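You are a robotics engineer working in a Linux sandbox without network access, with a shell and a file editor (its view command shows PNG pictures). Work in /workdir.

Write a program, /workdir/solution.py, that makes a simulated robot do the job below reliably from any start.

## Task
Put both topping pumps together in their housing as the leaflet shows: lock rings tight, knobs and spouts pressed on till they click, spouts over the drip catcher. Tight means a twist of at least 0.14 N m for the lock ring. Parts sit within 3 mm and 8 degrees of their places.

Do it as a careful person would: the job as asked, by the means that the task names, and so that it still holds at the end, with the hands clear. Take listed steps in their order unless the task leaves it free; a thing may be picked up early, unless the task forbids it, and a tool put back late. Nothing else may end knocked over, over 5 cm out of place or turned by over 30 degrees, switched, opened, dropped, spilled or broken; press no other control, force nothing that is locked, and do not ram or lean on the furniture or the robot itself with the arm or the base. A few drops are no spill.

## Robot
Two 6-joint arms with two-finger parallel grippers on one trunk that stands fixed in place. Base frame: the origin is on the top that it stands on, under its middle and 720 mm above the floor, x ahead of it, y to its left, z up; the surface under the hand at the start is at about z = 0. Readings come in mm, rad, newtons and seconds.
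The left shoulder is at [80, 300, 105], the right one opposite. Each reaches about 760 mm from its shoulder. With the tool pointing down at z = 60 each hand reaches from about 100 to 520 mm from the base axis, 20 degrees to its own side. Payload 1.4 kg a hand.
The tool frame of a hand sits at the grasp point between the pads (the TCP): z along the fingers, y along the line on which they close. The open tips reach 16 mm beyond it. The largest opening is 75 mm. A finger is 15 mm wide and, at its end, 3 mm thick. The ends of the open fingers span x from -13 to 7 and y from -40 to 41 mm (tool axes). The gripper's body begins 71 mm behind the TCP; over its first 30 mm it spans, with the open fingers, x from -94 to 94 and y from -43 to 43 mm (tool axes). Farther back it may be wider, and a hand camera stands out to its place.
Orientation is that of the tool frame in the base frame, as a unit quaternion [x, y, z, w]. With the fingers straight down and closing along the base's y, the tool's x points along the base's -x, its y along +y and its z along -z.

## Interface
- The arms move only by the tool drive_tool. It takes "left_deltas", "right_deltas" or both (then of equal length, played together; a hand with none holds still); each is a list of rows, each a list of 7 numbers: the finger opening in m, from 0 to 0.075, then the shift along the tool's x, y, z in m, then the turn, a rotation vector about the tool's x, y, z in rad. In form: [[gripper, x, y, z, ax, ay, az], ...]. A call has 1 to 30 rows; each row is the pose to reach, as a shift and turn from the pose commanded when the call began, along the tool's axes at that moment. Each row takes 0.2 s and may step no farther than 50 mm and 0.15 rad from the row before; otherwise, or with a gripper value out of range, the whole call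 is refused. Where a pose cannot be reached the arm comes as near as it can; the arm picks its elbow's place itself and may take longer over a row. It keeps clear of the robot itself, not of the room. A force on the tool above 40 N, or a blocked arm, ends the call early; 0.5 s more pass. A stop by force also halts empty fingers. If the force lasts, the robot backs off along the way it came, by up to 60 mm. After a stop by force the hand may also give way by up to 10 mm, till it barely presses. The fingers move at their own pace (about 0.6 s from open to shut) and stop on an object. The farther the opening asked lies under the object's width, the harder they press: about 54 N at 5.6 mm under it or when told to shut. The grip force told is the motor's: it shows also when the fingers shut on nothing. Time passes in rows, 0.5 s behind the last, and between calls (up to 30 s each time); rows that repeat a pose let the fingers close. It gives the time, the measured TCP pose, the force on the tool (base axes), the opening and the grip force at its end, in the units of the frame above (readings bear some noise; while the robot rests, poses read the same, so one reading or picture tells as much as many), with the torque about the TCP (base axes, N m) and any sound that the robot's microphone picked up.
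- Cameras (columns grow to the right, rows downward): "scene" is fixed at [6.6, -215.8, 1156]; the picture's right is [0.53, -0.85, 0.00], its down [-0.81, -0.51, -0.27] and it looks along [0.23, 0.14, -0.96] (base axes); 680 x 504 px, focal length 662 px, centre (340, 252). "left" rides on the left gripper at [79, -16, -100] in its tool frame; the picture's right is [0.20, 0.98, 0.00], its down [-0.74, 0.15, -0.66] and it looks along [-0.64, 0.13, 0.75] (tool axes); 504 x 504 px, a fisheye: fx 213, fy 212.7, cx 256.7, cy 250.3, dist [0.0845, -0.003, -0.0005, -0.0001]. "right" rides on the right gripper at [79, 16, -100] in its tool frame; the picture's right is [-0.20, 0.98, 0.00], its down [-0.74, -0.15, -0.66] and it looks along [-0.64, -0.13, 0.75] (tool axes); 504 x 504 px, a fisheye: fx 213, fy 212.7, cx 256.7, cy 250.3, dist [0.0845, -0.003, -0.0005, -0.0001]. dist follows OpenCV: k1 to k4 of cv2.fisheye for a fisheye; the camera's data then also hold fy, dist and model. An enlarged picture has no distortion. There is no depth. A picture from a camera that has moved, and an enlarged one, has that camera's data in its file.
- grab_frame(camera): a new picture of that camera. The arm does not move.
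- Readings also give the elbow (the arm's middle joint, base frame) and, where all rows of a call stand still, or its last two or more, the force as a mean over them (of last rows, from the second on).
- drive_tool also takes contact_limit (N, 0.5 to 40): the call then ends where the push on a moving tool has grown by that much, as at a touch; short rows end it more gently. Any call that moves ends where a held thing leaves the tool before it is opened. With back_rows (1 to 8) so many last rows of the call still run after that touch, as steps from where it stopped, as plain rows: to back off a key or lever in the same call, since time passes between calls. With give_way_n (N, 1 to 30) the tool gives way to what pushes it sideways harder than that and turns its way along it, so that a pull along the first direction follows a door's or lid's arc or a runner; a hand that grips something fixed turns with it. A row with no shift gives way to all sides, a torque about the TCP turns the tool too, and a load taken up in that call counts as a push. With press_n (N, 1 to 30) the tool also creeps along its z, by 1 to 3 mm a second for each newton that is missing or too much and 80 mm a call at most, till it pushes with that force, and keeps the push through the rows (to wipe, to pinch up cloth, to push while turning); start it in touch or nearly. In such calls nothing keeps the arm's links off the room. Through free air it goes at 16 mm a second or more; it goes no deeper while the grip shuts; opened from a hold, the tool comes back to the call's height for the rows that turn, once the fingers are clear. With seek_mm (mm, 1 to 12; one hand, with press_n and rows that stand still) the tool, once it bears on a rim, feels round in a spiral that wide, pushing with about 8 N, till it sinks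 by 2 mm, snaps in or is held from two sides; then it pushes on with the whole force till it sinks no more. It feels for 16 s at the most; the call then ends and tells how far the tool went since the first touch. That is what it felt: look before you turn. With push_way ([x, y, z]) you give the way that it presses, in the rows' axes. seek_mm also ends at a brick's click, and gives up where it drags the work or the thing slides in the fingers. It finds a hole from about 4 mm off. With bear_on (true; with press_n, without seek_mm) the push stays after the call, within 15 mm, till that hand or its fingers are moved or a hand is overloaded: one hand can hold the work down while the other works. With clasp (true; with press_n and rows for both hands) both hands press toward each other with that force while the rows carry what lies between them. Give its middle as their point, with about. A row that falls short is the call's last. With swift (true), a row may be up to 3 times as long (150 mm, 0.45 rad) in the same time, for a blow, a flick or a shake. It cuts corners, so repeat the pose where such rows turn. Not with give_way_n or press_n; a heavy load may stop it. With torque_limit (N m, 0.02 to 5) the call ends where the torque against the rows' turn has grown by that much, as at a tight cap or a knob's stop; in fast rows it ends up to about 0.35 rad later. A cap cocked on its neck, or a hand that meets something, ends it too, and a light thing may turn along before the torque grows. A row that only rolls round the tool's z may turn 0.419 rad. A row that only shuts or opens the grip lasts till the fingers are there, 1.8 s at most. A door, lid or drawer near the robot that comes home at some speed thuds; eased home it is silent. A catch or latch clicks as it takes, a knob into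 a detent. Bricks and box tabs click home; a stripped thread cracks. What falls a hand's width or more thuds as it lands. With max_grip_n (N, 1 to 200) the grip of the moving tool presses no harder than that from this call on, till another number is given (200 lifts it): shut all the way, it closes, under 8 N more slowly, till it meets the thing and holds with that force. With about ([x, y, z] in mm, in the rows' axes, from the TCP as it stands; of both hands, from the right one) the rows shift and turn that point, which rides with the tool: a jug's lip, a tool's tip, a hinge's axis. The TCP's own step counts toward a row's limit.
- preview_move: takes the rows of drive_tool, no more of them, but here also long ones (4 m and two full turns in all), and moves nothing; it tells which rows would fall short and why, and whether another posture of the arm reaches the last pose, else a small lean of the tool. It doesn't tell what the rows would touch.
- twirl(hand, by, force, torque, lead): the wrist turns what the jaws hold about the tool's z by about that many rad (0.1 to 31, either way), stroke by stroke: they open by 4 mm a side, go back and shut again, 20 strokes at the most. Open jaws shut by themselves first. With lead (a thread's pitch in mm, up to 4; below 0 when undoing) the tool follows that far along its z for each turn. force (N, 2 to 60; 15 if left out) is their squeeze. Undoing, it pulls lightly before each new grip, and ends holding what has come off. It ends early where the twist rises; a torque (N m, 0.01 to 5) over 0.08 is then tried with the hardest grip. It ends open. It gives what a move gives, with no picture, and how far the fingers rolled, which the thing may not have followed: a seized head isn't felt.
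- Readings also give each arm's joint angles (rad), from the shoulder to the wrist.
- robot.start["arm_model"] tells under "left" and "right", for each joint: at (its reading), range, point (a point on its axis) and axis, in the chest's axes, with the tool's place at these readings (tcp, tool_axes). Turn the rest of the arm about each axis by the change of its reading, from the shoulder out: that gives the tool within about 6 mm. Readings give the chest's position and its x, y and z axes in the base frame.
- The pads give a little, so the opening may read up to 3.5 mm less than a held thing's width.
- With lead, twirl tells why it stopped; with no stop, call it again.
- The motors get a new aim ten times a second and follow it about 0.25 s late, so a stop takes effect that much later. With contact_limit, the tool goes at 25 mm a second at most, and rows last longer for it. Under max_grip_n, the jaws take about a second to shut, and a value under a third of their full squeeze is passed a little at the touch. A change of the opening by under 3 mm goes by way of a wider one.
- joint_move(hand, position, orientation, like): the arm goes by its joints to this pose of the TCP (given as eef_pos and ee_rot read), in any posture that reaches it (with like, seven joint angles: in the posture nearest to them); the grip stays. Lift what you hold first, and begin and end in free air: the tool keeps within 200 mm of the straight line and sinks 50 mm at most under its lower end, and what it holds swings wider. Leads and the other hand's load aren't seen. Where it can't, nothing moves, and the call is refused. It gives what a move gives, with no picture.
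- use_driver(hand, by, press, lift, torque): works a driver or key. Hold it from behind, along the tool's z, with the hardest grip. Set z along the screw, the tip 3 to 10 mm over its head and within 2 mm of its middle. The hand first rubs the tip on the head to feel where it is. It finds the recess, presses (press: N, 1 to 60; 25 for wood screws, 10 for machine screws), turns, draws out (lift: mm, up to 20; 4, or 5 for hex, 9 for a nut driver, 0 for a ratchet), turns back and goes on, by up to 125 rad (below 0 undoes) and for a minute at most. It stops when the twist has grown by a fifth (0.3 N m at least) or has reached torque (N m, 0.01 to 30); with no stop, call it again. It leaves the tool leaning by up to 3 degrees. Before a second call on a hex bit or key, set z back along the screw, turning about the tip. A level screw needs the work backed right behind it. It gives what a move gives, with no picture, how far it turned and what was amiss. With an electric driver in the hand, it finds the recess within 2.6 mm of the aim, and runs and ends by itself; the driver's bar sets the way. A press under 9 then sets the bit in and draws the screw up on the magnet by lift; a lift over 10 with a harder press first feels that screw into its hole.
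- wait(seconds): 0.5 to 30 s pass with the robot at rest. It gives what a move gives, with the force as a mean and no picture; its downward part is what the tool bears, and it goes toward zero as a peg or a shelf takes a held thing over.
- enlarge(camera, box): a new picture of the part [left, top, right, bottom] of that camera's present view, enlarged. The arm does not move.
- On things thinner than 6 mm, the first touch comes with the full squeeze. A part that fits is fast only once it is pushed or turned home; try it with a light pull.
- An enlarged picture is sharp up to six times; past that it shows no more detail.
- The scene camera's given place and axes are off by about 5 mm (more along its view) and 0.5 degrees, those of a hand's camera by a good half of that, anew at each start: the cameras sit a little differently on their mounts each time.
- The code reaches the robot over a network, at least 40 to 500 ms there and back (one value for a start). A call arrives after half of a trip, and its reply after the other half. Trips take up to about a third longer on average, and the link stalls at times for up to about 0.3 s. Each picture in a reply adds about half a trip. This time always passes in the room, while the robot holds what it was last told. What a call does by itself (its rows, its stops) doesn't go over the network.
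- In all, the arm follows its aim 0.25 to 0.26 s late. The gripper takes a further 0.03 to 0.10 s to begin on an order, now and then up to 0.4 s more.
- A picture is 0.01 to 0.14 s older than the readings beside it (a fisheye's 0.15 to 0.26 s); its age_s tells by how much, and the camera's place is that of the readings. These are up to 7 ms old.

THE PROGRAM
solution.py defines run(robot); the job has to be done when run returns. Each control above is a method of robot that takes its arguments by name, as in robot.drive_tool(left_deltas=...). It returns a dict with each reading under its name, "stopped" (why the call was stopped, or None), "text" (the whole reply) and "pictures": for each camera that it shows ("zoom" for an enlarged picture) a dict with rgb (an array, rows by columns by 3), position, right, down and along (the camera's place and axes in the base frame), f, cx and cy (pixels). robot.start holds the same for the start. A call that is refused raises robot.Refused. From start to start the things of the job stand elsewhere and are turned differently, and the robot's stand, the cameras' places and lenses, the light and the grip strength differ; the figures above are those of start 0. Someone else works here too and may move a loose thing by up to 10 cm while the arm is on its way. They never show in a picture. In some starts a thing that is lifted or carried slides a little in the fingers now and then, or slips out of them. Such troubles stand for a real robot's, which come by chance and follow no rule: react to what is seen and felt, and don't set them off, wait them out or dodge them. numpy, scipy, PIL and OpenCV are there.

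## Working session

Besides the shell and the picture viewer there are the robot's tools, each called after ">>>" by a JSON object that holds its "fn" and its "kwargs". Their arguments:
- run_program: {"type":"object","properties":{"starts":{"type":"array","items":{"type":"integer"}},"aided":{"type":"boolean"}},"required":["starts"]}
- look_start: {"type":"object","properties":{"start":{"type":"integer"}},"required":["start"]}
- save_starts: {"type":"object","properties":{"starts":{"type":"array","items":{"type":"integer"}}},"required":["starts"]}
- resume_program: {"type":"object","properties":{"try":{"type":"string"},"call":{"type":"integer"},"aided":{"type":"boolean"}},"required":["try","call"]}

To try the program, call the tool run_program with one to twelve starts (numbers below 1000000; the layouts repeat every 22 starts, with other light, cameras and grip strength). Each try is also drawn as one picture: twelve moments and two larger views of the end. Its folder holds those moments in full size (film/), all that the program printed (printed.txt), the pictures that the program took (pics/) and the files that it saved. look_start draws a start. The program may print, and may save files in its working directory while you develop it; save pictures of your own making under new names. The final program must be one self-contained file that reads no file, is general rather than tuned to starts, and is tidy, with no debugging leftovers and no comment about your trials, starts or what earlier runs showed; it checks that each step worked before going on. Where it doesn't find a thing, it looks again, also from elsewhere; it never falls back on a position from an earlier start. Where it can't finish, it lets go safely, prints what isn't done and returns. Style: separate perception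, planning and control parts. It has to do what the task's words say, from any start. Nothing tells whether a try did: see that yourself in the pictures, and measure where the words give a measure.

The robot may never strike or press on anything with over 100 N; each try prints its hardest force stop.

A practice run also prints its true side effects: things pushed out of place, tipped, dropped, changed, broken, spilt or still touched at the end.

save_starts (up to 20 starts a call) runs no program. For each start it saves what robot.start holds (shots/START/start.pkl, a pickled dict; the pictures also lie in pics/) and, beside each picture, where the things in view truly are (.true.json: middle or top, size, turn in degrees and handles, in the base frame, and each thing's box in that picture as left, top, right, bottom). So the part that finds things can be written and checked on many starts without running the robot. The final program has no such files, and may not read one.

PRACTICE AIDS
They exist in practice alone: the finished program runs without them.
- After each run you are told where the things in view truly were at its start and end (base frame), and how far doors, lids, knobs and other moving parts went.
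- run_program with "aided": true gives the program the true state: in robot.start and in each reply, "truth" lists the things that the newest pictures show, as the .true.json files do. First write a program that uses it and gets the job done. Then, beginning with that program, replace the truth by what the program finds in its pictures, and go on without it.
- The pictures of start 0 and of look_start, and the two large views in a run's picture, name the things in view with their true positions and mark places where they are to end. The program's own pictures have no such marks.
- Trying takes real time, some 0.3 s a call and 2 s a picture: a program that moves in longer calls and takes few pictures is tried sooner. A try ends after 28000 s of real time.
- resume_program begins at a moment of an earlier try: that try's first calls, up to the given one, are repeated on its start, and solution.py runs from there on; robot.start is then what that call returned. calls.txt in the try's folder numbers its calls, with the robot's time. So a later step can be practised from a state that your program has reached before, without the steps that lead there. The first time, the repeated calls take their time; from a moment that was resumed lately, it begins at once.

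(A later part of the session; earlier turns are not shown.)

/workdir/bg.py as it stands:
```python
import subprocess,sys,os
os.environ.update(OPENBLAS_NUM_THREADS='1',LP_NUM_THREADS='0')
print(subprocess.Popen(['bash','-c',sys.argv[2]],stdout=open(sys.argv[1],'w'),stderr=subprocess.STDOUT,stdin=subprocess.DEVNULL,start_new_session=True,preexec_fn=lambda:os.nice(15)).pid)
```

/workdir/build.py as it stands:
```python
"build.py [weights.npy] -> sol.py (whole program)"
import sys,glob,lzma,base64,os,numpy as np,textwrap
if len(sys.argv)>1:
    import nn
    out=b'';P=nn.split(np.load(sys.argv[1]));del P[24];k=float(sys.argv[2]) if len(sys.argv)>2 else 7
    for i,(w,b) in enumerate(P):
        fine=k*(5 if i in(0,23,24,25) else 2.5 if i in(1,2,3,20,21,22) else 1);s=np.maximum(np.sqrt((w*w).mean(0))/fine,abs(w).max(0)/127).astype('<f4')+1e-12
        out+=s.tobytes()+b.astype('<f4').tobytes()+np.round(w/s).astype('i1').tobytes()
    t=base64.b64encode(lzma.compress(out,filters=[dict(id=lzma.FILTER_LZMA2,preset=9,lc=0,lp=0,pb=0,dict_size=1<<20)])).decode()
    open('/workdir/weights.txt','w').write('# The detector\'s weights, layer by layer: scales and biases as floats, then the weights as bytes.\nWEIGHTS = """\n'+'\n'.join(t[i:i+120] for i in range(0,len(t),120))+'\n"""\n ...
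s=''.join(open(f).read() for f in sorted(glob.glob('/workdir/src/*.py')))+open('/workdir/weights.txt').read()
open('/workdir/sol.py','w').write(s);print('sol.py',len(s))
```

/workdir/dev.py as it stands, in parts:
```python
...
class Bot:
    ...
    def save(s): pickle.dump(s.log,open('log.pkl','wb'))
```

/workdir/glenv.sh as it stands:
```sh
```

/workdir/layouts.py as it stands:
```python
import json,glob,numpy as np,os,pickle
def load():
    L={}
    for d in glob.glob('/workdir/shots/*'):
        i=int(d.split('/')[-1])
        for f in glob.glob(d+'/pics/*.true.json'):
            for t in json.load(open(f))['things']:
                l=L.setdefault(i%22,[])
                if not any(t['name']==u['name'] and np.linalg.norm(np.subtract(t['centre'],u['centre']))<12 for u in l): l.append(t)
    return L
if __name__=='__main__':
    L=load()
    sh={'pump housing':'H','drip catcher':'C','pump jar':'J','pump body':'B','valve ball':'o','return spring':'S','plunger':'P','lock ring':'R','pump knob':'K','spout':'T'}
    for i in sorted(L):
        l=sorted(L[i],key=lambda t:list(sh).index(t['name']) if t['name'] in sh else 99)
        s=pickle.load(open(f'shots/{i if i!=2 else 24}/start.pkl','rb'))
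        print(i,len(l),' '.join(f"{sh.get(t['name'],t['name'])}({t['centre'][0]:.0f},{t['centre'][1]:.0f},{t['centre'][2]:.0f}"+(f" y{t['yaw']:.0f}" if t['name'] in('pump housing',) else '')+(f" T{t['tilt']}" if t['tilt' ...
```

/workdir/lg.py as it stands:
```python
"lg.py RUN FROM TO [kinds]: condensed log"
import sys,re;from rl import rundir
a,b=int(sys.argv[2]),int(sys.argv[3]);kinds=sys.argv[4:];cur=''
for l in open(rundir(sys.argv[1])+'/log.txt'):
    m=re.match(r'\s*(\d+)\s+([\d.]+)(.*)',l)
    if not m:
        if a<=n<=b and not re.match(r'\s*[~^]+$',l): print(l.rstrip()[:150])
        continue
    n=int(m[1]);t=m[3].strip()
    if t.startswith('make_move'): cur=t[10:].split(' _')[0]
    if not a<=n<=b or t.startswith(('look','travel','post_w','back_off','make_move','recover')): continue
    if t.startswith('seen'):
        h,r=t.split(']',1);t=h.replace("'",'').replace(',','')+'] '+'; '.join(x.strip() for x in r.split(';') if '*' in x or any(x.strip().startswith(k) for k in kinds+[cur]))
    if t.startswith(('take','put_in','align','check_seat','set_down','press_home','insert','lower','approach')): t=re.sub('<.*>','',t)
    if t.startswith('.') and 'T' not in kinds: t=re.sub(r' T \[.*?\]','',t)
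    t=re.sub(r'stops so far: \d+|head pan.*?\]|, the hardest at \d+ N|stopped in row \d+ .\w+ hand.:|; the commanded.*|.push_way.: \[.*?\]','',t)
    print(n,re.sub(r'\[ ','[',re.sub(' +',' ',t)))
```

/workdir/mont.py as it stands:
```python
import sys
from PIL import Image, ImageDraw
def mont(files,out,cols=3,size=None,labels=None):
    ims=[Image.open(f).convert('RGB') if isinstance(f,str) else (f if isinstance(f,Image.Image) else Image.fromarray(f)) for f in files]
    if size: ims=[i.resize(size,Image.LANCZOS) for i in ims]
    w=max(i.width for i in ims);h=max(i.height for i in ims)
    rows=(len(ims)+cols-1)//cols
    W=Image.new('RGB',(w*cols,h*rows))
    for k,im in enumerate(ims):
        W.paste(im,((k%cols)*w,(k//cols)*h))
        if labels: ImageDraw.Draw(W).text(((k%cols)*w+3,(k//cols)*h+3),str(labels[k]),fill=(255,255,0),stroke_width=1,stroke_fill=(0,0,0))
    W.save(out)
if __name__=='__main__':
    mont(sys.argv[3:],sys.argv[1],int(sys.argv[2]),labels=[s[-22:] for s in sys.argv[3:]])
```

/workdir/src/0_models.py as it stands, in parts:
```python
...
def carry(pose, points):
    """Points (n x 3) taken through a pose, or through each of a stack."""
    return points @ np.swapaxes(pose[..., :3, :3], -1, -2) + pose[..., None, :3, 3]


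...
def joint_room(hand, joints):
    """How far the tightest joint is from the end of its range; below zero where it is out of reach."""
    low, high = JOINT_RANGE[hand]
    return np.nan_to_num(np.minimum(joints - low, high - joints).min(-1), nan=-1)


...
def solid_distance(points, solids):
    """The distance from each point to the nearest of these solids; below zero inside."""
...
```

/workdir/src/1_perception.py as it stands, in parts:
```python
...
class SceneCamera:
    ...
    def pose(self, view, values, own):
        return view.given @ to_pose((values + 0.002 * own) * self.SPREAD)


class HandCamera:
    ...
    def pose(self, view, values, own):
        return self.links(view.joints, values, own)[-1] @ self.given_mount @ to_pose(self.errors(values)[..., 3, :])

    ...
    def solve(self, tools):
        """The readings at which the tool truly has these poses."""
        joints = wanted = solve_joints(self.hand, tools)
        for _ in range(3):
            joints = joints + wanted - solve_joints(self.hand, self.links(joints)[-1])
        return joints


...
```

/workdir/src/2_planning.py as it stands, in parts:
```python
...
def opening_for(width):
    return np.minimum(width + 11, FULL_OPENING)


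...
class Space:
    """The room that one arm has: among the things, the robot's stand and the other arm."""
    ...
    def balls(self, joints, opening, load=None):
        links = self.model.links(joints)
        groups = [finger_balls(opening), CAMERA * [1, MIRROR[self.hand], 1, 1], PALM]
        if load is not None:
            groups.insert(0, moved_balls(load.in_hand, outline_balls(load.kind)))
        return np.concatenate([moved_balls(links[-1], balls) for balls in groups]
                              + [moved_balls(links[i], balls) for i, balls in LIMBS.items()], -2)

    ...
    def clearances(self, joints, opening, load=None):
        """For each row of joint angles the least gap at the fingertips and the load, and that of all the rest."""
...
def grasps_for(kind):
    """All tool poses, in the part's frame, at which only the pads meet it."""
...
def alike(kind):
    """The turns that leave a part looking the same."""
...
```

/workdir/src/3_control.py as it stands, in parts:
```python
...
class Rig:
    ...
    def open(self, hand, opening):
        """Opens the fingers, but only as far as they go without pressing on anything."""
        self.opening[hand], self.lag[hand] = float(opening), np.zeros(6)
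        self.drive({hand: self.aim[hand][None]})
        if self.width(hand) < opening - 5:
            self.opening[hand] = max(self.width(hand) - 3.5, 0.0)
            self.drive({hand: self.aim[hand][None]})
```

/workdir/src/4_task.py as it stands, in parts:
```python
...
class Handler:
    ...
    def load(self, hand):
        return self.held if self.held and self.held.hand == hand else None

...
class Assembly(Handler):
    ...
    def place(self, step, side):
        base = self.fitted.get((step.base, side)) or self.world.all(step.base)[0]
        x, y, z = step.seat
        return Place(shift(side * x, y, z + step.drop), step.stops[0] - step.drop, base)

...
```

```bash
cd /workdir; tail -1 synth.log; tail -1 train5.log; (. ./glenv.sh; python3 bg.py label.log 'python3 label.py 024:171 024:169 024:164 024:157 024:160 024:163 024:167 024:168'); grep -h "\*spring" runs/024_start169/log.txt | head -24 | sed 's/\(seen \[[^]]*\]\).*\(\*spring[^;e]*\).*\(ev .*\)/\1 \2 \3/' | cut -c1-120; grep -h "END" runs/024_*/log.txt
```

```text
79 2779.935715675354
3907s it 6459 heat 2.164 err 1.160 scale 0.150 aux 1.452 gn 280.8 w 329
13203
 232  321.3      seen ['s13', 'r11', 'l19', 'l40'] *spring [0.2 1.1 0.4] 0/0  ev 0.1
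 237  326.8      seen ['s13', 'r15', 'l18', 'l39'] *spring [0.2 1.3 0.3] 0/0  ev 0.0
 242  332.5      seen ['s11', 'r15', 'l19', 'l34'] *spring [0.3 1.3 0.3] 0/0  ev 0.0
 246  336.1   seen ['s11', 'r15', 'l31'] *spring [0.9 1.2 1.7] 1/1  ev 0.0
 252  345.8     seen ['s11', 'r9', 'l8', 'l25'] *spring [0. 1. 1.] 1/1  ev 0.2
 277  384.4      seen ['s10', 'r13', 'l15', 'l41'] *spring [ 0.4  1.  -0.6] 1/1  ev 0.2
 282  389.2      seen ['s13', 'r12', 'l16', 'l42'] *spring [ 0.4  1.2 -0.4] 1/1  ev 0.2
 287  394.9      seen ['s11', 'r17', 'l16', 'l33'] *spring [ 0.6  1.  -0.5] 1/1  ev 0.1
 291  398.9   seen ['s11', 'r16', 'l27'] *spring [ 0.1  0.1 -0.5] 1/1  ev 0.1
 297  409.0     seen ['s4', 'r9', 'l4', 'l20'] *spring [-1.1 -0.3  0.8] 0/0  ev 0.7
 302  412.6     seen ['s4', 'r12', 'l4', 'l21'] *spring [-0.9  0.4  0.1] 1/0  ev 0.4
 322  448.2      seen ['s14', 'r10', 'l17', 'l28'] *spring [0.1 1.2 0.2] 1/1  ev 0.0
 327  453.0      seen ['s20', 'r15', 'l17', 'l29'] *spring [0.  1.  1.2] 1/1  ev 0.0
 332  458.9      seen ['s10', 'r22', 'l18', 'l29'] *spring [-0.   0.8  0.1] 1/1  ev 0.1
 336  462.3   seen ['s10', 'r25', 'l32'] *spring [ 0.1  0.7 -1.2] 1/1  ev 0.1
 342  472.4     seen ['s6', 'r12', 'l20', 'l35'] *spring [-1.  -0.7  0.5] 1/0  ev 1.5
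 347  476.2     seen ['s6', 'r10', 'l18', 'l31'] *spring [-1.3  0.7  1. ] 0/1  ev 1.4
 372  507.9      seen ['s14', 'r17', 'l19', 'l31'] *spring [0.6 1.2 1.5] 0/0 ev 0.5
 377  511.5      seen ['s14', 'r17', 'l19', 'l29'] *spring [-0.2  0.8  0.6] 1/1 ev 0.2
 382  516.5      seen ['s11', 'r11', 'l20', 'l30'] *spring [-0.9  1.4  0.4] 2/1 ev 0.2
 387  521.3      seen ['s10', 'r19', 'l17', 'l29'] *spring [ 0.4  1.4 -0.2] 1/1 ev 0.3
 391  525.5   seen ['s10', 'r19', 'l32'] *spring [0.5 0.5 0.8] 1/1 ev 1.0
 397  535.3     seen ['s6', 'r13', 'l25', 'l34'] *spring [-0.9 -0.1  0.2] 1/1 ev 1.3
 402  539.0     seen ['s6', 'r12', 'l23', 'l33'] *spring [-0.3  0.3  0.7] 0/0 ev 1.5
 793 1124.5 END cpu 165.938276854 17
 705 1258.3 END cpu 142.185567952 17
 718 1259.6 END cpu 132.493039093 17
 855 1196.1 END cpu 154.935596214 17
 743 1451.4 END cpu 152.73443386 17
 753 1241.0 END cpu 141.846376139 17
1682 2635.9 END cpu 305.898802961 13
1354 2067.9 END cpu 586.573840785 16
```

```bash
cd /workdir; cp ema.npy ema_d.npy; python3 build.py ema_d.npy; python3 crop.py 023:139 spring 257 258 259 024:169 229 230 231 235 240 242 320 321 325
```

```text
sol.py 523496
```

View /tmp/m.png

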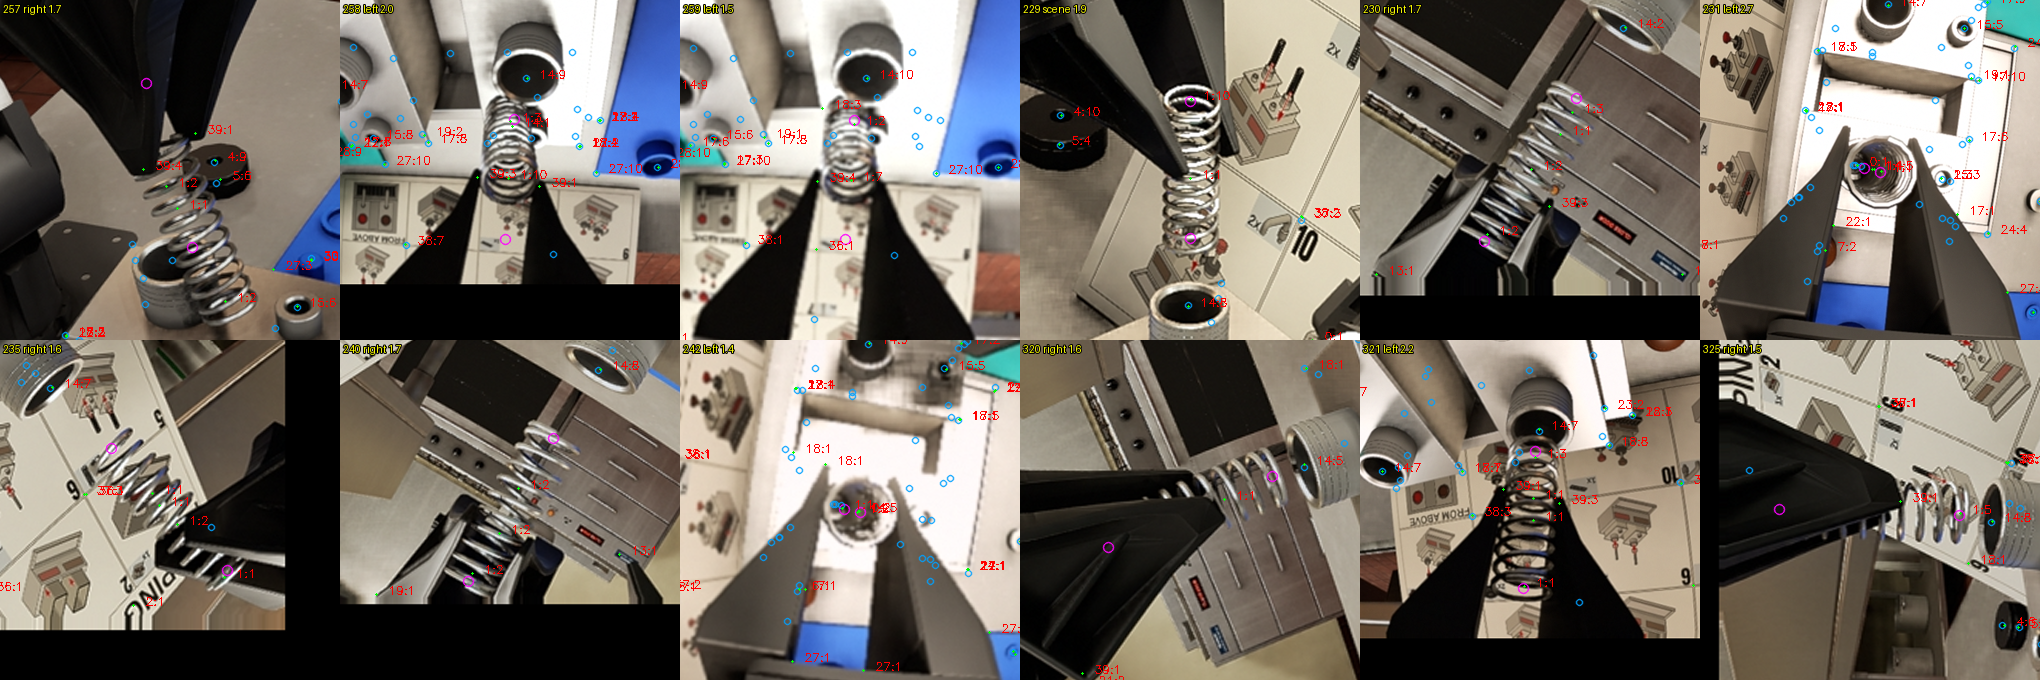

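```bash
cd /workdir; grep "SETBACK\|plan <" runs/024_start169/log.txt | grep -A40 "plunger" | head -34 | cut -c1-170; python3 lg.py 2>&1 | tail -1; grep -n "bg.npy" -B12 mkassets.py | cut -c1-240
```

```text
 494  658.3  plan <plunger left from [234. 109.  42.] to [437. 104. 104.] w10.0 g[ 0.  0. 70.] gz[-0.7  0.  -0.7] tilt 45/45> 2.2s
 518  690.0      SETBACK the plunger slid in the fingers
 521  690.0  plan <plunger left from [438. 105. 189.] to [437. 104. 104.] w8.7 g[-0.7  1.  95.4] gz[-0.7 -0.  -0.7] tilt 45/44> 0.7s
 541  724.2  plan <plunger left from [127. -42.  43.] to [438.   1. 104.] w10.0 g[ 0.  0. 70.] gz[ 0.6  0.  -0.8] tilt 38/38> 0.8s
 548  743.3   SETBACK stopped in row 5 (left hand): the held thing left the tool; the commanded pose is now the measured one
 560  756.4  plan <plunger left from [ 127. -106.    9.] to [257.  96. 143.] w25.0 g[-10.    0.    0.3] gz[0.9 0.  0.5] tilt 24/49> 2.9s
 590  797.3  plan <plunger right from [267.  57. 158.] to [438.   1. 104.] w8.6 g[-1.3 -5.  76.1] gz[ 0.2  0.6 -0.8] tilt 65/38> 0.7s
 609  820.0  plan <ring left from [ 276. -207.   18.] to [437. 104. 134.] w46.0 g[-5.   0.  17.7] gz[ 0.5  0.  -0.9] tilt 30/30> 0.6s
 644  895.2  plan <ring left from [583. 408.  10.] to [438.   1. 134.] w46.0 g[-5.   0.  17.7] gz[ 0.5  0.  -0.9] tilt 33/30> 0.1s
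 812 1265.8   SETBACK stopped in row 13 (left hand): the held thing left the tool; the commanded pose is now the measured one
 860 1382.0   SETBACK stopped in row 14 (left hand): the held thing left the tool; the commanded pose is now the measured one
 884 1424.8   SETBACK stopped in row 12 (left hand): the held thing left the tool; the commanded pose is now the measured one
 929 1513.3   SETBACK stopped in row 11 (right hand): the held thing left the tool; the commanded pose is now the measured one
 992 1629.8   SETBACK stopped in row 14 (right hand): the held thing left the tool; the commanded pose is now the measured one
1011 1665.7   SETBACK stopped in row 14 (right hand): the held thing left the tool; the commanded pose is now the measured one
1035 1708.5   SETBACK stopped in row 14 (right hand): the held thing left the tool; the commanded pose is now the measured one
1104 1859.7  plan <brown knob left from [458. 190.  13.] to [437. 105. 178.] w36.0 g[-4.9  0.  24.3] gz[ 0.6  0.  -0.8] tilt 36/38> 0.2s
1130 1894.6    SETBACK it didn't click
1133 1894.6  plan <brown knob left from [425. 111. 212.] to [437. 105. 178.] w34.7 g[-8.7 -0.2 23.1] gz[ 0.6 -0.  -0.8] tilt 30/37> 0.1s
1151 1916.6    SETBACK it didn't click
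1154 1916.6  plan <brown knob left from [424. 111. 215.] to [294. 259.   8.] w34.7 g[-9.  -0.2 23. ] gz[ 0.6 -0.  -0.8] tilt 31/36> 0.8s
1168 1939.1  plan <brown knob left from [292. 256.  21.] to [437. 105. 178.] w36.0 g[ 4.9  0.  24.3] gz[-0.6  0.  -0.8] tilt 38/38> 0.3s
1196 1976.2    SETBACK it didn't click
1199 1976.2  plan <brown knob left from [429. 103. 218.] to [437. 105. 178.] w34.6 g[ 5.6  0.4 24.6] gz[-0.6  0.  -0.8] tilt 34/38> 0.1s
1216 1994.9    SETBACK it didn't click
1219 1994.9  plan <brown knob left from [429. 103. 215.] to [292. 252.   8.] w34.6 g[ 5.7  0.8 24.6] gz[-0.6 -0.  -0.8] tilt 34/37> 0.9s
1233 2018.0  plan <brown knob left from [293. 251.  20.] to [437. 105. 178.] w36.0 g[ 0.  0. 18.] gz[ 0.5  0.  -0.9] tilt 30/30> 0.2s
1257 2056.9    SETBACK it didn't click
1260 2056.9  plan <brown knob left from [425. 108. 225.] to [437. 105. 178.] w34.1 g[-0.6 -0.5 18.3] gz[ 0.5 -0.  -0.9] tilt 25/29> 0.8s
1277 2076.5    SETBACK it didn't click
1280 2076.5  plan <brown knob left from [429. 109. 227.] to [166.  82.   0.] w34.1 g[-1.1 -0.6 18.9] gz[ 0.5 -0.  -0.9] tilt 25/29> 1.3s
1294 2096.2  plan <brown knob left from [163.  86.  12.] to [437. 105. 178.] w36.0 g[ 0.  0. 18.] gz[-0.5  0.  -0.9] tilt 30/30> 0.2s
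1325 2139.5    SETBACK it didn't click
1328 2139.5 SETBACK GIVEUP brown knob
IndexError: list index out of range
21-    if c.get('model'):
22-        u,v=np.meshgrid(np.arange(504),np.arange(504));m|=(np.hypot(u-252,v-252)>245)|((abs(u-252)<130)&(v>190)&(v<260))
23-    D=cv2.distanceTransform(np.pad(~m,1).astype('u1'),cv2.DIST_C,3)[1:-1,1:-1]
24-    for k in range(4):
25-        y,x=np.nonzero(D>48)
26-        if not len(y): break
27-        i=rng.integers(len(y));out.append(c['rgb'][y[i]-48:y[i]+48,x[i]-48:x[i]+48]);D[max(0,y[i]-70):y[i]+70,max(0,x[i]-70):x[i]+70]=0
28-for r in('006_start0','006_start12','006_start20','006_start35','007_start3','007_start9','007_start12','007_start23'):
29-    for c in pics(r)[:17 if '007' in r else None]:
30-        if '007' in r or c['cam']!='scene': do(c,int(r.split('start')[1]))
31-for d in glob.glob('shots/*'):
32-    for c in pickle.load(open(d+'/start.pkl','rb'))['pictures'].values(): do(c,int(d.split('/')[1]))
33:out=np.array(out);rng.shuffle(out);np.save('assets/bg.npy',out);print(out.shape)
```

```bash
cd /workdir; awk '$1>=735 && $1<=865' runs/024_start169/log.txt | grep "torque_limit\|tighten\|SETB\|seek\|seen\|max_grip" | sed 's/{.torque_limit.: 0.2}//; s/; the commanded pose.*//' | cut -c1-170 | tail -50; sed -n 10,20p mkassets.py | cut -c1-240
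```

```text
 749 1124.9   . l 1 {'max_grip_n': 200} [433.3   5.7 143.5] F [-2.7  3.  -0.1] T [-0.03, -0.13, 0.01] w 45.3  
 750 1129.2   . l 18  [436.5   4.  141.5] F [-1.1  1.3  0.7] T [-0.16, 0.12, 0.04] w 45.3  
 754 1136.8   . l 1 {'max_grip_n': 200} [434.5   7.1 145.1] F [-1.3  1.3  0.3] T [0.05, -0.11, 0.02] w 45.4  
 755 1142.7   . l 18  [437.1   4.5 143. ] F [-1.1  0.2  2. ] T [0.07, 0.13, 0.03] w 45.4  
 759 1150.5   . l 1 {'max_grip_n': 200} [433.3   7.4 144.2] F [ 0.4 -0.2  1.2] T [0.08, 0.05, -0.01] w 45.5  
 760 1157.2   . l 18  [437.1   4.6 142. ] F [-1.1 -0.1  2.2] T [-0.13, -0.11, 0.04] w 45.5  
 764 1164.6   . l 1 {'max_grip_n': 200} [434.4   6.9 144.6] F [-0.6  0.5  0.5] T [0.04, -0.04, -0.01] w 45.7  
 765 1171.8   . l 18  [436.6   3.4 142.5] F [-1.5  1.9  1.7] T [-0.1, -0.07, -0.04] w 45.7  
 769 1179.3   . l 1 {'max_grip_n': 200} [433.7   6.4 143.7] F [ 0.4 -0.3  1.4] T [0.09, 0.11, -0.01] w 45.5  
 770 1185.5   . l 18  [437.5   5.  142.6] F [ 1.4 -1.8  1.3] T [-0.02, -0.1, -0.01] w 45.5 stopped in row 14 (left hand): the torque grew by the amount asked
 774 1192.6   . l 1 {'max_grip_n': 200} [434.2   7.4 145.7] F [-0.2 -0.1  0.6] T [0.1, -0.01, 0.02] w 45.5  
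 775 1195.5   . l 9  [435.3   6.5 144.1] F [ 0.9 -0.7  3.7] T [-0.02, 0.02, 0.02] w 45.4  
 779 1201.7   . l 1 {'max_grip_n': 200} [434.    7.1 143.6] F [-0.8  0.8 -0. ] T [0.06, 0.06, -0.01] w 45.8  
 780 1206.6   . l 18  [437.3   4.8 142.3] F [ 1.7 -1.3  2.6] T [0.15, 0.03, -0.06] w 45.8 stopped in row 14 (left hand): the torque grew by the amount asked
 784 1213.5   . l 1 {'max_grip_n': 200} [434.8   7.7 143.9] F [ 1.2 -1.3  1.4] T [0.11, 0.07, 0.0] w 45.9  
 785 1216.2   . l 9  [442.4   4.  142.7] F [-2.3  2.3  0.8] T [0.0, -0.02, 0.07] w 44.4 stopped in row 7 (left hand): the torque grew by the amount asked
 789 1222.5   . l 1 {'max_grip_n': 200} [433.6   7.4 143.6] F [ 0.3 -0.5  0.9] T [0.1, 0.03, 0.04] w 45.6  
 790 1225.6   . l 9  [444.4  -0.6 142.2] F [ 2.  -1.3  2.3] T [-0.03, 0.03, 0.16] w 43.2  
 794 1232.0   . l 1 {'max_grip_n': 200} [434.4   6.8 146.1] F [-1.3  1.1  0.1] T [0.08, -0.05, -0.01] w 45.4  
 795 1235.4   . l 18  [456.8 -14.3 151.8] F [ 2.8 -2.6  1.4] T [0.02, 0.03, 0.04] w 0.0 stopped in row 13 (left hand): the torque grew by the amount asked
 799 1242.6   . l 1 {'max_grip_n': 200} [428.    9.3 145. ] F [ 1.2 -1.5  1.4] T [0.06, 0.09, -0.03] w 45.7  
 800 1244.0   . l 9  [428.    7.6 144.3] F [-1.2  0.9 -1.2] T [0.07, 0.07, -0.02] w 46.1 stopped in row 4 (left hand): the torque grew by the amount asked
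 804 1249.5   . l 1 {'max_grip_n': 200} [434.3   7.3 146.4] F [ 0.2 -0.4  1.3] T [0.03, 0.01, 0.07] w 45.9  
 805 1252.1   . l 9  [442.2   1.9 144.6] F [ 1.7 -2.6  3.9] T [0.1, 0.04, 0.55] w 44.4  
 809 1258.9   . l 1 {'max_grip_n': 200} [434.1   6.4 143.4] F [-0.9  0.4  0.3] T [0.05, -0.08, 0.05] w 45.1  
 810 1263.3   . l 18  [456.7 -12.9 153.1] F [ 1.4 -1.4  0.7] T [-0.02, 0.02, -0.03] w 0.0 stopped in row 13 (left hand): the held thing left the tool
 812 1265.8   SETBACK stopped in row 13 (left hand): the held thing left the tool
 813 1267.7 tighten ring 1
 815 1269.9  seen ['l28'] catcher [-1.  -2.6 -1.5] 0/0; jar [-1.2  2.8  0.7] 0/0 
 818 1276.4   . l 1 {'max_grip_n': 200} [431.5   5.4 143.1] F [ 1.6 -1.1  1.6] T [-0.03, 0.08, -0.04] w 45.5  
 819 1280.1   . l 9  [441.9   0.1 142.2] F [ 5.9 -4.9  5.4] T [-0.06, 0.17, 0.53] w 44.4  
 823 1286.8   . l 1 {'max_grip_n': 200} [432.7   5.4 143.4] F [ 2.  -1.6  1.8] T [-0.04, 0.08, -0.02] w 45.4  
 824 1288.3   . l 19  [435.3   7.8 143.1] F [-1.4  2.2  0.2] T [-0.01, -0.09, 0.05] w 45.8 stopped in row 3 (left hand): the torque grew by the amount asked
 828 1293.6   . l 1 {'max_grip_n': 200} [431.2   5.9 146.1] F [ 1.  -0.5  1.2] T [0.12, 0.16, 0.01] w 45.8  
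 829 1296.1   . l 9  [441.9   0.3 144.6] F [ 1.9 -2.3  4. ] T [-0.01, 0.09, 0.52] w 43.9  
 833 1303.0   . l 1 {'max_grip_n': 200} [431.1   4.9 143.6] F [ 1.1 -0.7  1.2] T [-0.01, 0.04, -0.03] w 45.4  
 834 1306.2   . l 19  [442.8   2.5 142.6] F [-2.4  2.2  0.7] T [0.05, -0.03, 0.11] w 44.7 stopped in row 7 (left hand): the torque grew by the amount asked
 838 1312.2   . l 1 {'max_grip_n': 200} [430.8   6.1 143. ] F [ 3.2 -2.7  2. ] T [0.09, 0.15, -0.02] w 45.8  
 839 1314.8   . l 9  [441.4   1.3 141.1] F [ 1.9 -2.1  1. ] T [0.11, 0.04, 0.8] w 44.6  
 843 1321.3   . l 1 {'max_grip_n': 200} [431.7   5.7 143.5] F [ 1.1 -1.3  1.5] T [0.09, -0.01, 0.02] w 45.4  
 844 1339.0   . l 1 {'press_n': 5, 'seek_mm': 5, 'push_way': [0.4083255734436581, 0.0008246376051020506, 0.912835990769825]} [432.4   9.1 141.8] F [ 0.2 -1.   7.1] T [0.2
 846 1341.6   . l 20  [433.2   6.  143.3] F [ 0.8 -0.8  1.6] T [0.07, 0.08, 0.07] w 45.1 stopped in row 3 (left hand): the torque grew by the amount asked
 850 1346.9   . l 1 {'max_grip_n': 200} [432.3   6.  143.7] F [-0.3  0.   0.7] T [0.08, -0.12, 0.02] w 45.8  
 851 1364.9   . l 1 {'press_n': 5, 'seek_mm': 5, 'push_way': [0.41235874614287316, -0.004671967711333723, 0.9110095703104234]} [432.8   7.6 141.6] F [-1.8 -0.2  7.2] T [0
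 853 1369.5   . l 9  [443.5   0.1 141.8] F [ 1.5 -1.7  2.2] T [-0.02, 0.14, 0.36] w 43.9  
 857 1376.0   . l 1 {'max_grip_n': 200} [434.    5.9 143.4] F [0.2 0.1 0.9] T [0.07, 0.1, 0.03] w 45.7  
 858 1379.5   . l 19  [456.  -13.7 153.3] F [ 1.6 -1.1  1.2] T [-0.03, 0.0, -0.04] w 0.3 stopped in row 14 (left hand): the held thing left the tool
 860 1382.0   SETBACK stopped in row 14 (left hand): the held thing left the tool
 861 1383.9 tighten ring 1
 863 1386.3  seen ['l28'] catcher [-0.9 -2.4 -1.5] 0/0; jar [-1.2  2.8  0.7] 0/0 
out=[];rng=np.random.default_rng(0)
def rays(c):
    h,w=c['rgb'].shape[:2];u,v=np.meshgrid(np.arange(w),np.arange(h));x=(u-c['cx'])/c['f'];y=(v-c['cy'])/c['f'];z=1-(x*x+y*y)/4 if c.get('model') else np.ones_like(x)
    return np.stack([x,y,z],-1)@np.array([c['right'],c['down'],c['along']])
def hit(o,d,lo,hi):
    a=(np.array(lo)-o)/d;b=(np.array(hi)-o)/d;return np.maximum(np.minimum(a,b).max(-1),0)<np.maximum(a,b).min(-1)
import layouts;LL=layouts.load()
def do(c,s):
    H=[t for t in LL[s%22] if t['name']=='pump housing'][0]['centre'];o=np.array(c['position']);d=rays(c)
    if o[2]<150: return
    m=hit(o,d,(-120,H[1]-640,-1),(690,H[1]+560,70))|hit(o,d,(250,H[1]-440,0),(620,H[1]+440,135))|hit(o,d,(440,H[1]-290,0),(720,H[1]+290,320))
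```

```bash
cd /workdir; grep "SETBACK\|plan <" runs/024_start171/log.txt | grep -A40 "<spout" | head -34 | cut -c1-170; python3 -c "
from PIL import Image;im=Image.open('runs/024_start171/film.png');print(im.size);w,h=im.size;im.crop((0,int(h*.58),w,h)).save('/tmp/m.png')"
```

```text
 848 1206.6  plan <spout left from [206. 363.  12.] to [176. -63.  12.] w17.0 g[-12.1   0.   19.3] gz[1.  0.  0.3] tilt 18/9> 6.3s
 875 1246.6  plan <spout right from [149. -94.   9.] to [383. -87. 117.] w17.0 g[-9.5  0.  28. ] gz[ 0.9 -0.  -0.5] tilt 36/60> 4.3s
 903 1288.7  plan <spout right from [ 205. -360.   16.] to [215.  66. 248.] w17.0 g[12.1  0.  19.3] gz[-1.   0.   0.3] tilt 13/52> 3.0s
 915 1302.9    SETBACK the spout wasn't seen where it had been
 915 1302.9  plan <spout right from [ 206. -360.   15.] to [144.   5.  12.] w17.0 g[11.7  3.1 19.3] gz[-0.9 -0.3  0.3] tilt 26/17> 3.1s
 932 1326.3   SETBACK the fingers missed the spout
 932 1326.3  plan <spout right from [ 184. -335.   14.] to [ 144. -124.   12.] w17.0 g[11.7  3.1 19.3] gz[-0.9 -0.3  0.3] tilt 21/17> 3.2s
 956 1355.6  plan <spout left from [121. -90.   9.] to [388.  19. 117.] w17.0 g[10.5 -2.8 28.8] gz[-0.8  0.2 -0.5] tilt 39/60> 2.2s
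 995 1417.6  plan <catcher right from [ 354. -502.    8.] to [448. -38.   9.] w39.0 g[36. -0. 23.] gz[ 0.  0. -1.] tilt 1/0> 29.8s
1021 1473.6    SETBACK it didn't go in
1024 1473.6  plan <catcher right from [448. -38.  39.] to [448. -38.   9.] w38.4 g[36.  -0.2 22.1] gz[ 0. -0. -1.] tilt 0/0> 22.9s
1036 1473.6    SETBACK it didn't go in
1039 1473.6  plan <catcher right from [448. -38.  39.] to [149. -91.   0.] w38.4 g[36.  -0.2 22.1] gz[ 0. -0. -1.] tilt 0/0> 25.3s
1053 1554.8  plan <catcher right from [149. -91.   9.] to [448. -37.   9.] w39.0 g[18.   4.6 19.9] gz[ 0.   0.2 -1. ] tilt 10/10> 32.2s
1080 1611.5    SETBACK it didn't go in
1083 1611.5  plan <catcher right from [448. -39.  35.] to [138. -87.   0.] w37.9 g[18.   5.2 21.8] gz[ 0.   0.2 -1. ] tilt 10/10> 25.2s
1097 1666.1  plan <catcher right from [137. -87.  10.] to [448. -37.   9.] w39.0 g[ 18. -13.  20.] gz[ 0.  0. -1.] tilt 0/0> 33.6s
1125 1729.8    SETBACK it didn't go in
1128 1729.8  plan <catcher right from [448. -37.  38.] to [128. -70.   0.] w38.3 g[ 18.  -13.3  21.3] gz[ 0. -0. -1.] tilt 1/0> 21.6s
1146 1781.8  plan <catcher right from [127. -70.   9.] to [448. -37.   9.] w39.0 g[18.   4.6 19.9] gz[ 0.   0.2 -1. ] tilt 10/10> 33.5s
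1168 1833.9    SETBACK it didn't go in
1171 1833.9  plan <catcher right from [449. -38.  35.] to [147. -61.   0.] w38.3 g[18.   4.7 21.7] gz[ 0.   0.2 -1. ] tilt 10/10> 23.2s
1184 1883.8  plan <catcher right from [146. -59.   9.] to [448. -37.   9.] w39.0 g[18. -6. 20.] gz[ 0.  0. -1.] tilt 0/0> 32.1s
1204 1934.3    SETBACK it didn't go in
1207 1934.3 SETBACK GIVEUP catcher
1222 1952.4  SETBACK the spout wasn't seen well
1237 1963.6  SETBACK the spout wasn't seen well
1252 1973.9  SETBACK the spout wasn't seen well
1267 1983.9  SETBACK the spout wasn't seen well
1282 1993.9  SETBACK the spout wasn't seen well
1297 2003.5  SETBACK the spout wasn't seen well
1312 2014.4  SETBACK the spout wasn't seen well
1327 2023.8  SETBACK the spout wasn't seen well
1327 2023.8 SETBACK GIVEUP spout
(1280, 1000)
```

View /tmp/m.png

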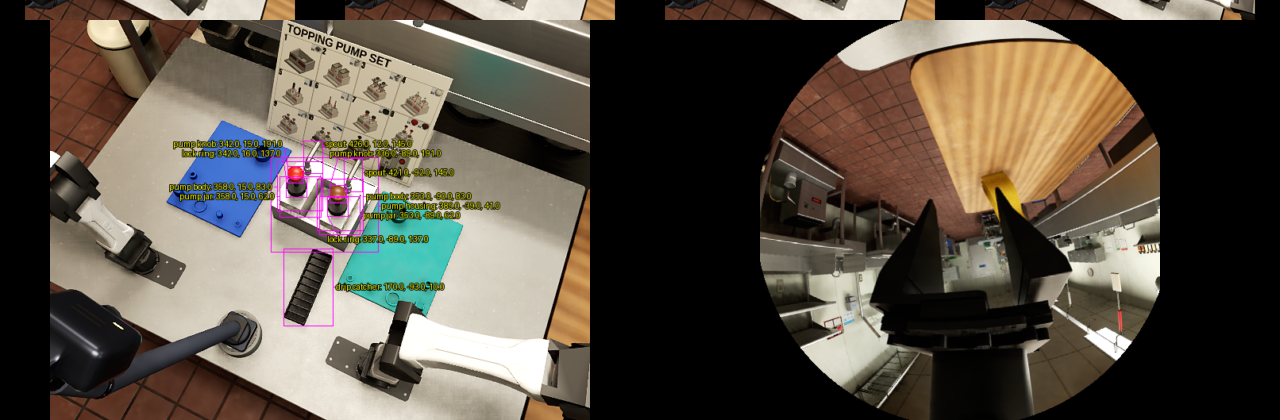

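```bash
cd /workdir; awk '$1>=1005 && $1<=1024' runs/024_start171/log.txt | grep -v "align\|look" | cut -c1-150; cat > t_tmp.py <<'EOF'
from rl import *
import sol,harness,time
from sol import *
np.set_printoptions(suppress=True,precision=1,linewidth=200)
job=harness.load('runs/024_start171/ck995.pkl');w=job.world;part=w.all('catcher')[0];place=job.place(STEPS[-1],0)
print([(t.kind,t.pose[:3,3]) for t in w.things if t.kind in('leaflet','housing','spout')])
G=grasps_for('catcher');names=['stand','footR','footL','shR','shL']+[t.kind for t in w.things if t is not part]
for h in HANDS:
    sp=Space(w,h,without=[part]);T=(place.pose@alike('catcher')@G['pose'][:,None]).reshape(-1,4,4);W=G['width'].repeat(2);q=sp.model.solve(T);ok=np.flatnonzero(joint_room(h,q)>0.02)
    c=np.array(sp.clearances(q[ok],opening_for(W[ok])));o=np.argsort(-(c+[[5],[0]]).min(0))[:7]
    for i in o:
        k=ok[i];b=sp.balls(q[k],opening_for(W[k]))[:-2];b=b[b[:,3]>=5];d=[(solid_distance(carry(tb,b[:,:3]),s)-b[:,3]) for tb,s in sp.bodies];m=np.argsort([x.min() for x in d])[:3]
        print(h,G['pose'][k//2][:3,3],W[k],'z',T[k][:3,2],'x',T[k][:3,0],'room',round(joint_room(h,q[k]),2),c[:,i],[(names[j],round(d[j].min()),int(b[d[j].argmin(),3])) for j in m])
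EOF
python3 t_tmp.py
```

```text
1005 1471.3    . r 29  [452.8 -72.7  54.8] F [-0.6 -0.6 -0.9] T [0.0, -0.04, 0.03] w 38.4  
1005 1471.3   slip_in catcher <catcher right from [ 354. -502.    8.] to [448. -38.   9.] w39.0 g[36. -0. 23.] gz[ 0.  0. -1.] tilt 1/0>
1008 1471.3     seen ['s21', 'l7', 'r3'] *catcher [ 0.7 -0.9 -1.2] 1/1 ev 0.0
1009 1473.6     . r 3  [453.8 -72.9  53.2] F [-1.6 -0.7 -1.5] T [-0.02, 0.01, 0.02] w 38.4  
1012 1473.6     seen ['s22', 'l7', 'r3'] *catcher [ 0.1 -0.2 -2.2] 0/0 ev 0.0
1015 1473.6     seen ['s21', 'l7', 'r3'] *catcher [ 0.2 -0.3 -2.2] 0/0 ev 0.0
1018 1473.6     seen ['s21', 'l7', 'r2'] *catcher [ 0.2 -0.4 -2.2] 0/0 ev 0.0
1021 1473.6     seen ['s23', 'l8', 'r3'] *catcher [ 0.3 -0.5 -2.2] 0/0 ev 0.0
1021 1473.6    SETBACK it didn't go in
1024 1473.6   seen ['s22', 'l7', 'r3'] *catcher [ 0.3 -0.5 -2.2] 0/0 ev 0.0
1024 1473.6   check_seat body 0 _
1024 1473.6 recover
1024 1473.6  back_off right True
1024 1473.6  back_off right False
1024 1473.6 make_move
1024 1473.6  plan <catcher right from [448. -38.  39.] to [448. -38.   9.] w38.4 g[36.  -0.2 22.1] gz[ 0. -0. -1.] tilt 0/0> 22.9s
1024 1473.6  post_watcher right _ [448.1 -37.5  82. ]
1024 1473.6   travel left [-0.1  0.3  1.8  0.8  0.9 -0.7]
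1024 1473.6  put_in catcher <catcher right from [448. -38.  39.] to [448. -38.   9.] w38.4 g[36.  -0.2 22.1] gz[ 0. -0. -1.] tilt 0/0> 0
1024 1473.6   travel right [0.5 0.9 0.8 1.4 0.  0.5]
1024 1473.6   slip_in catcher <catcher right from [448. -38.  39.] to [448. -38.   9.] w38.4 g[36.  -0.2 22.1] gz[ 0. -0. -1.] tilt 0/0>
[('housing', array([380.2, -34.7,  -0. ])), ('leaflet', array([604.9,  -0.1,  -0. ])), ('spout', array([383.1, -87.9, 118.2])), ('spout', array([387.2,  18.1, 117.8]))]
left [-18.   -1.9  22.8] 39.0 z [ 0.2 -0.  -1. ] x [-1.   0.  -0.2] room 0.2 [ 7.3 -4.3] [('body', -4, 26), ('body', -2, 26), ('spout', -1, 36)]
left [-18.   -7.9  22.8] 39.0 z [ 0.2 -0.  -1. ] x [-1.   0.  -0.2] room 0.25 [ 7.3 -4.4] [('body', -4, 26), ('spout', -3, 36), ('body', -2, 26)]
left [-18.   -1.4  19.9] 39.0 z [ 0.2 -0.  -1. ] x [-1.   0.  -0.2] room 0.22 [ 4.3 -5.1] [('body', -5, 26), ('body', -3, 26), ('jar', -2, 26)]
left [-18.  -14.9  22.8] 39.0 z [ 0.2 -0.  -1. ] x [-1.   0.  -0.2] room 0.29 [ 7.3 -5.1] [('spout', -5, 36), ('body', -5, 26), ('body', -2, 26)]
left [-18.   -7.4  19.9] 39.0 z [ 0.2 -0.  -1. ] x [-1.   0.  -0.2] room 0.26 [ 4.3 -5.2] [('body', -5, 26), ('spout', -4, 36), ('body', -3, 26)]
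left [-18.    2.2  22.3] 39.0 z [ 0.3 -0.  -0.9] x [-0.9  0.  -0.3] room 0.55 [ 6.6 -5.3] [('spout', -5, 36), ('housing', -5, 26), ('jar', -4, 26)]
left [-18.  -14.4  19.9] 39.0 z [ 0.2 -0.  -1. ] x [-1.   0.  -0.2] room 0.3 [ 4.3 -5.4] [('spout', -5, 36), ('body', -5, 26), ('body', -3, 26)]
right [18. -6. 23.] 39.0 z [-0.  0. -1.] x [-1.  0.  0.] room 0.18 [8.  4.9] [('leaflet', 5, 16), ('body', 5, 26), ('body', 7, 26)]
right [ 18. -13.  23.] 39.0 z [-0.  0. -1.] x [-1.  0.  0.] room 0.22 [8.  4.4] [('spout', 4, 36), ('body', 5, 26), ('ring', 6, 26)]
right [ 18. -13.  20.] 39.0 z [-0.  0. -1.] x [-1.  0.  0.] room 0.23 [5.  3.2] [('body', 3, 26), ('spout', 4, 36), ('body', 5, 26)]
right [18. -6. 20.] 39.0 z [-0.  0. -1.] x [-1.  0.  0.] room 0.2 [5.  3.2] [('body', 3, 26), ('leaflet', 4, 16), ('body', 5, 26)]
right [18. -0. 23.] 39.0 z [-0.  0. -1.] x [-1.  0.  0.] room 0.15 [ 8.  -0.8] [('leaflet', -1, 16), ('body', 5, 26), ('body', 7, 26)]
right [18. -0. 20.] 39.0 z [-0.  0. -1.] x [-1.  0.  0.] room 0.16 [ 5.  -1.7] [('leaflet', -2, 16), ('body', 3, 26), ('body', 5, 26)]
right [-0. -0. 23.] 39.0 z [-0.  0. -1.] x [-1.  0.  0.] room 0.06 [ 8.  -2.6] [('ring', -3, 26), ('body', -2, 26), ('leaflet', -1, 16)]
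```

```bash
cd /workdir && tail -3 train5.log && tail -3 label.log && cat cfg.json && wc -l src/*.py && ps aux | grep python | head
```

```text
3607s it 5354 heat 2.180 err 1.161 scale 0.150 aux 1.454 gn 278.3 w 329
3907s it 6459 heat 2.164 err 1.160 scale 0.150 aux 1.452 gn 280.8 w 329
4207s it 7289 heat 2.153 err 1.155 scale 0.149 aux 1.464 gn 265.2 w 334
{"patience":8,"skip":1,"turns":[0,1]}
   315 src/0_models.py
   691 src/1_perception.py
   624 src/2_planning.py
   129 src/3_control.py
   700 src/4_task.py
  2459 total
agent    13337  0.0  0.0   4320  2660 ?        S    01:21   0:00 grep python
```

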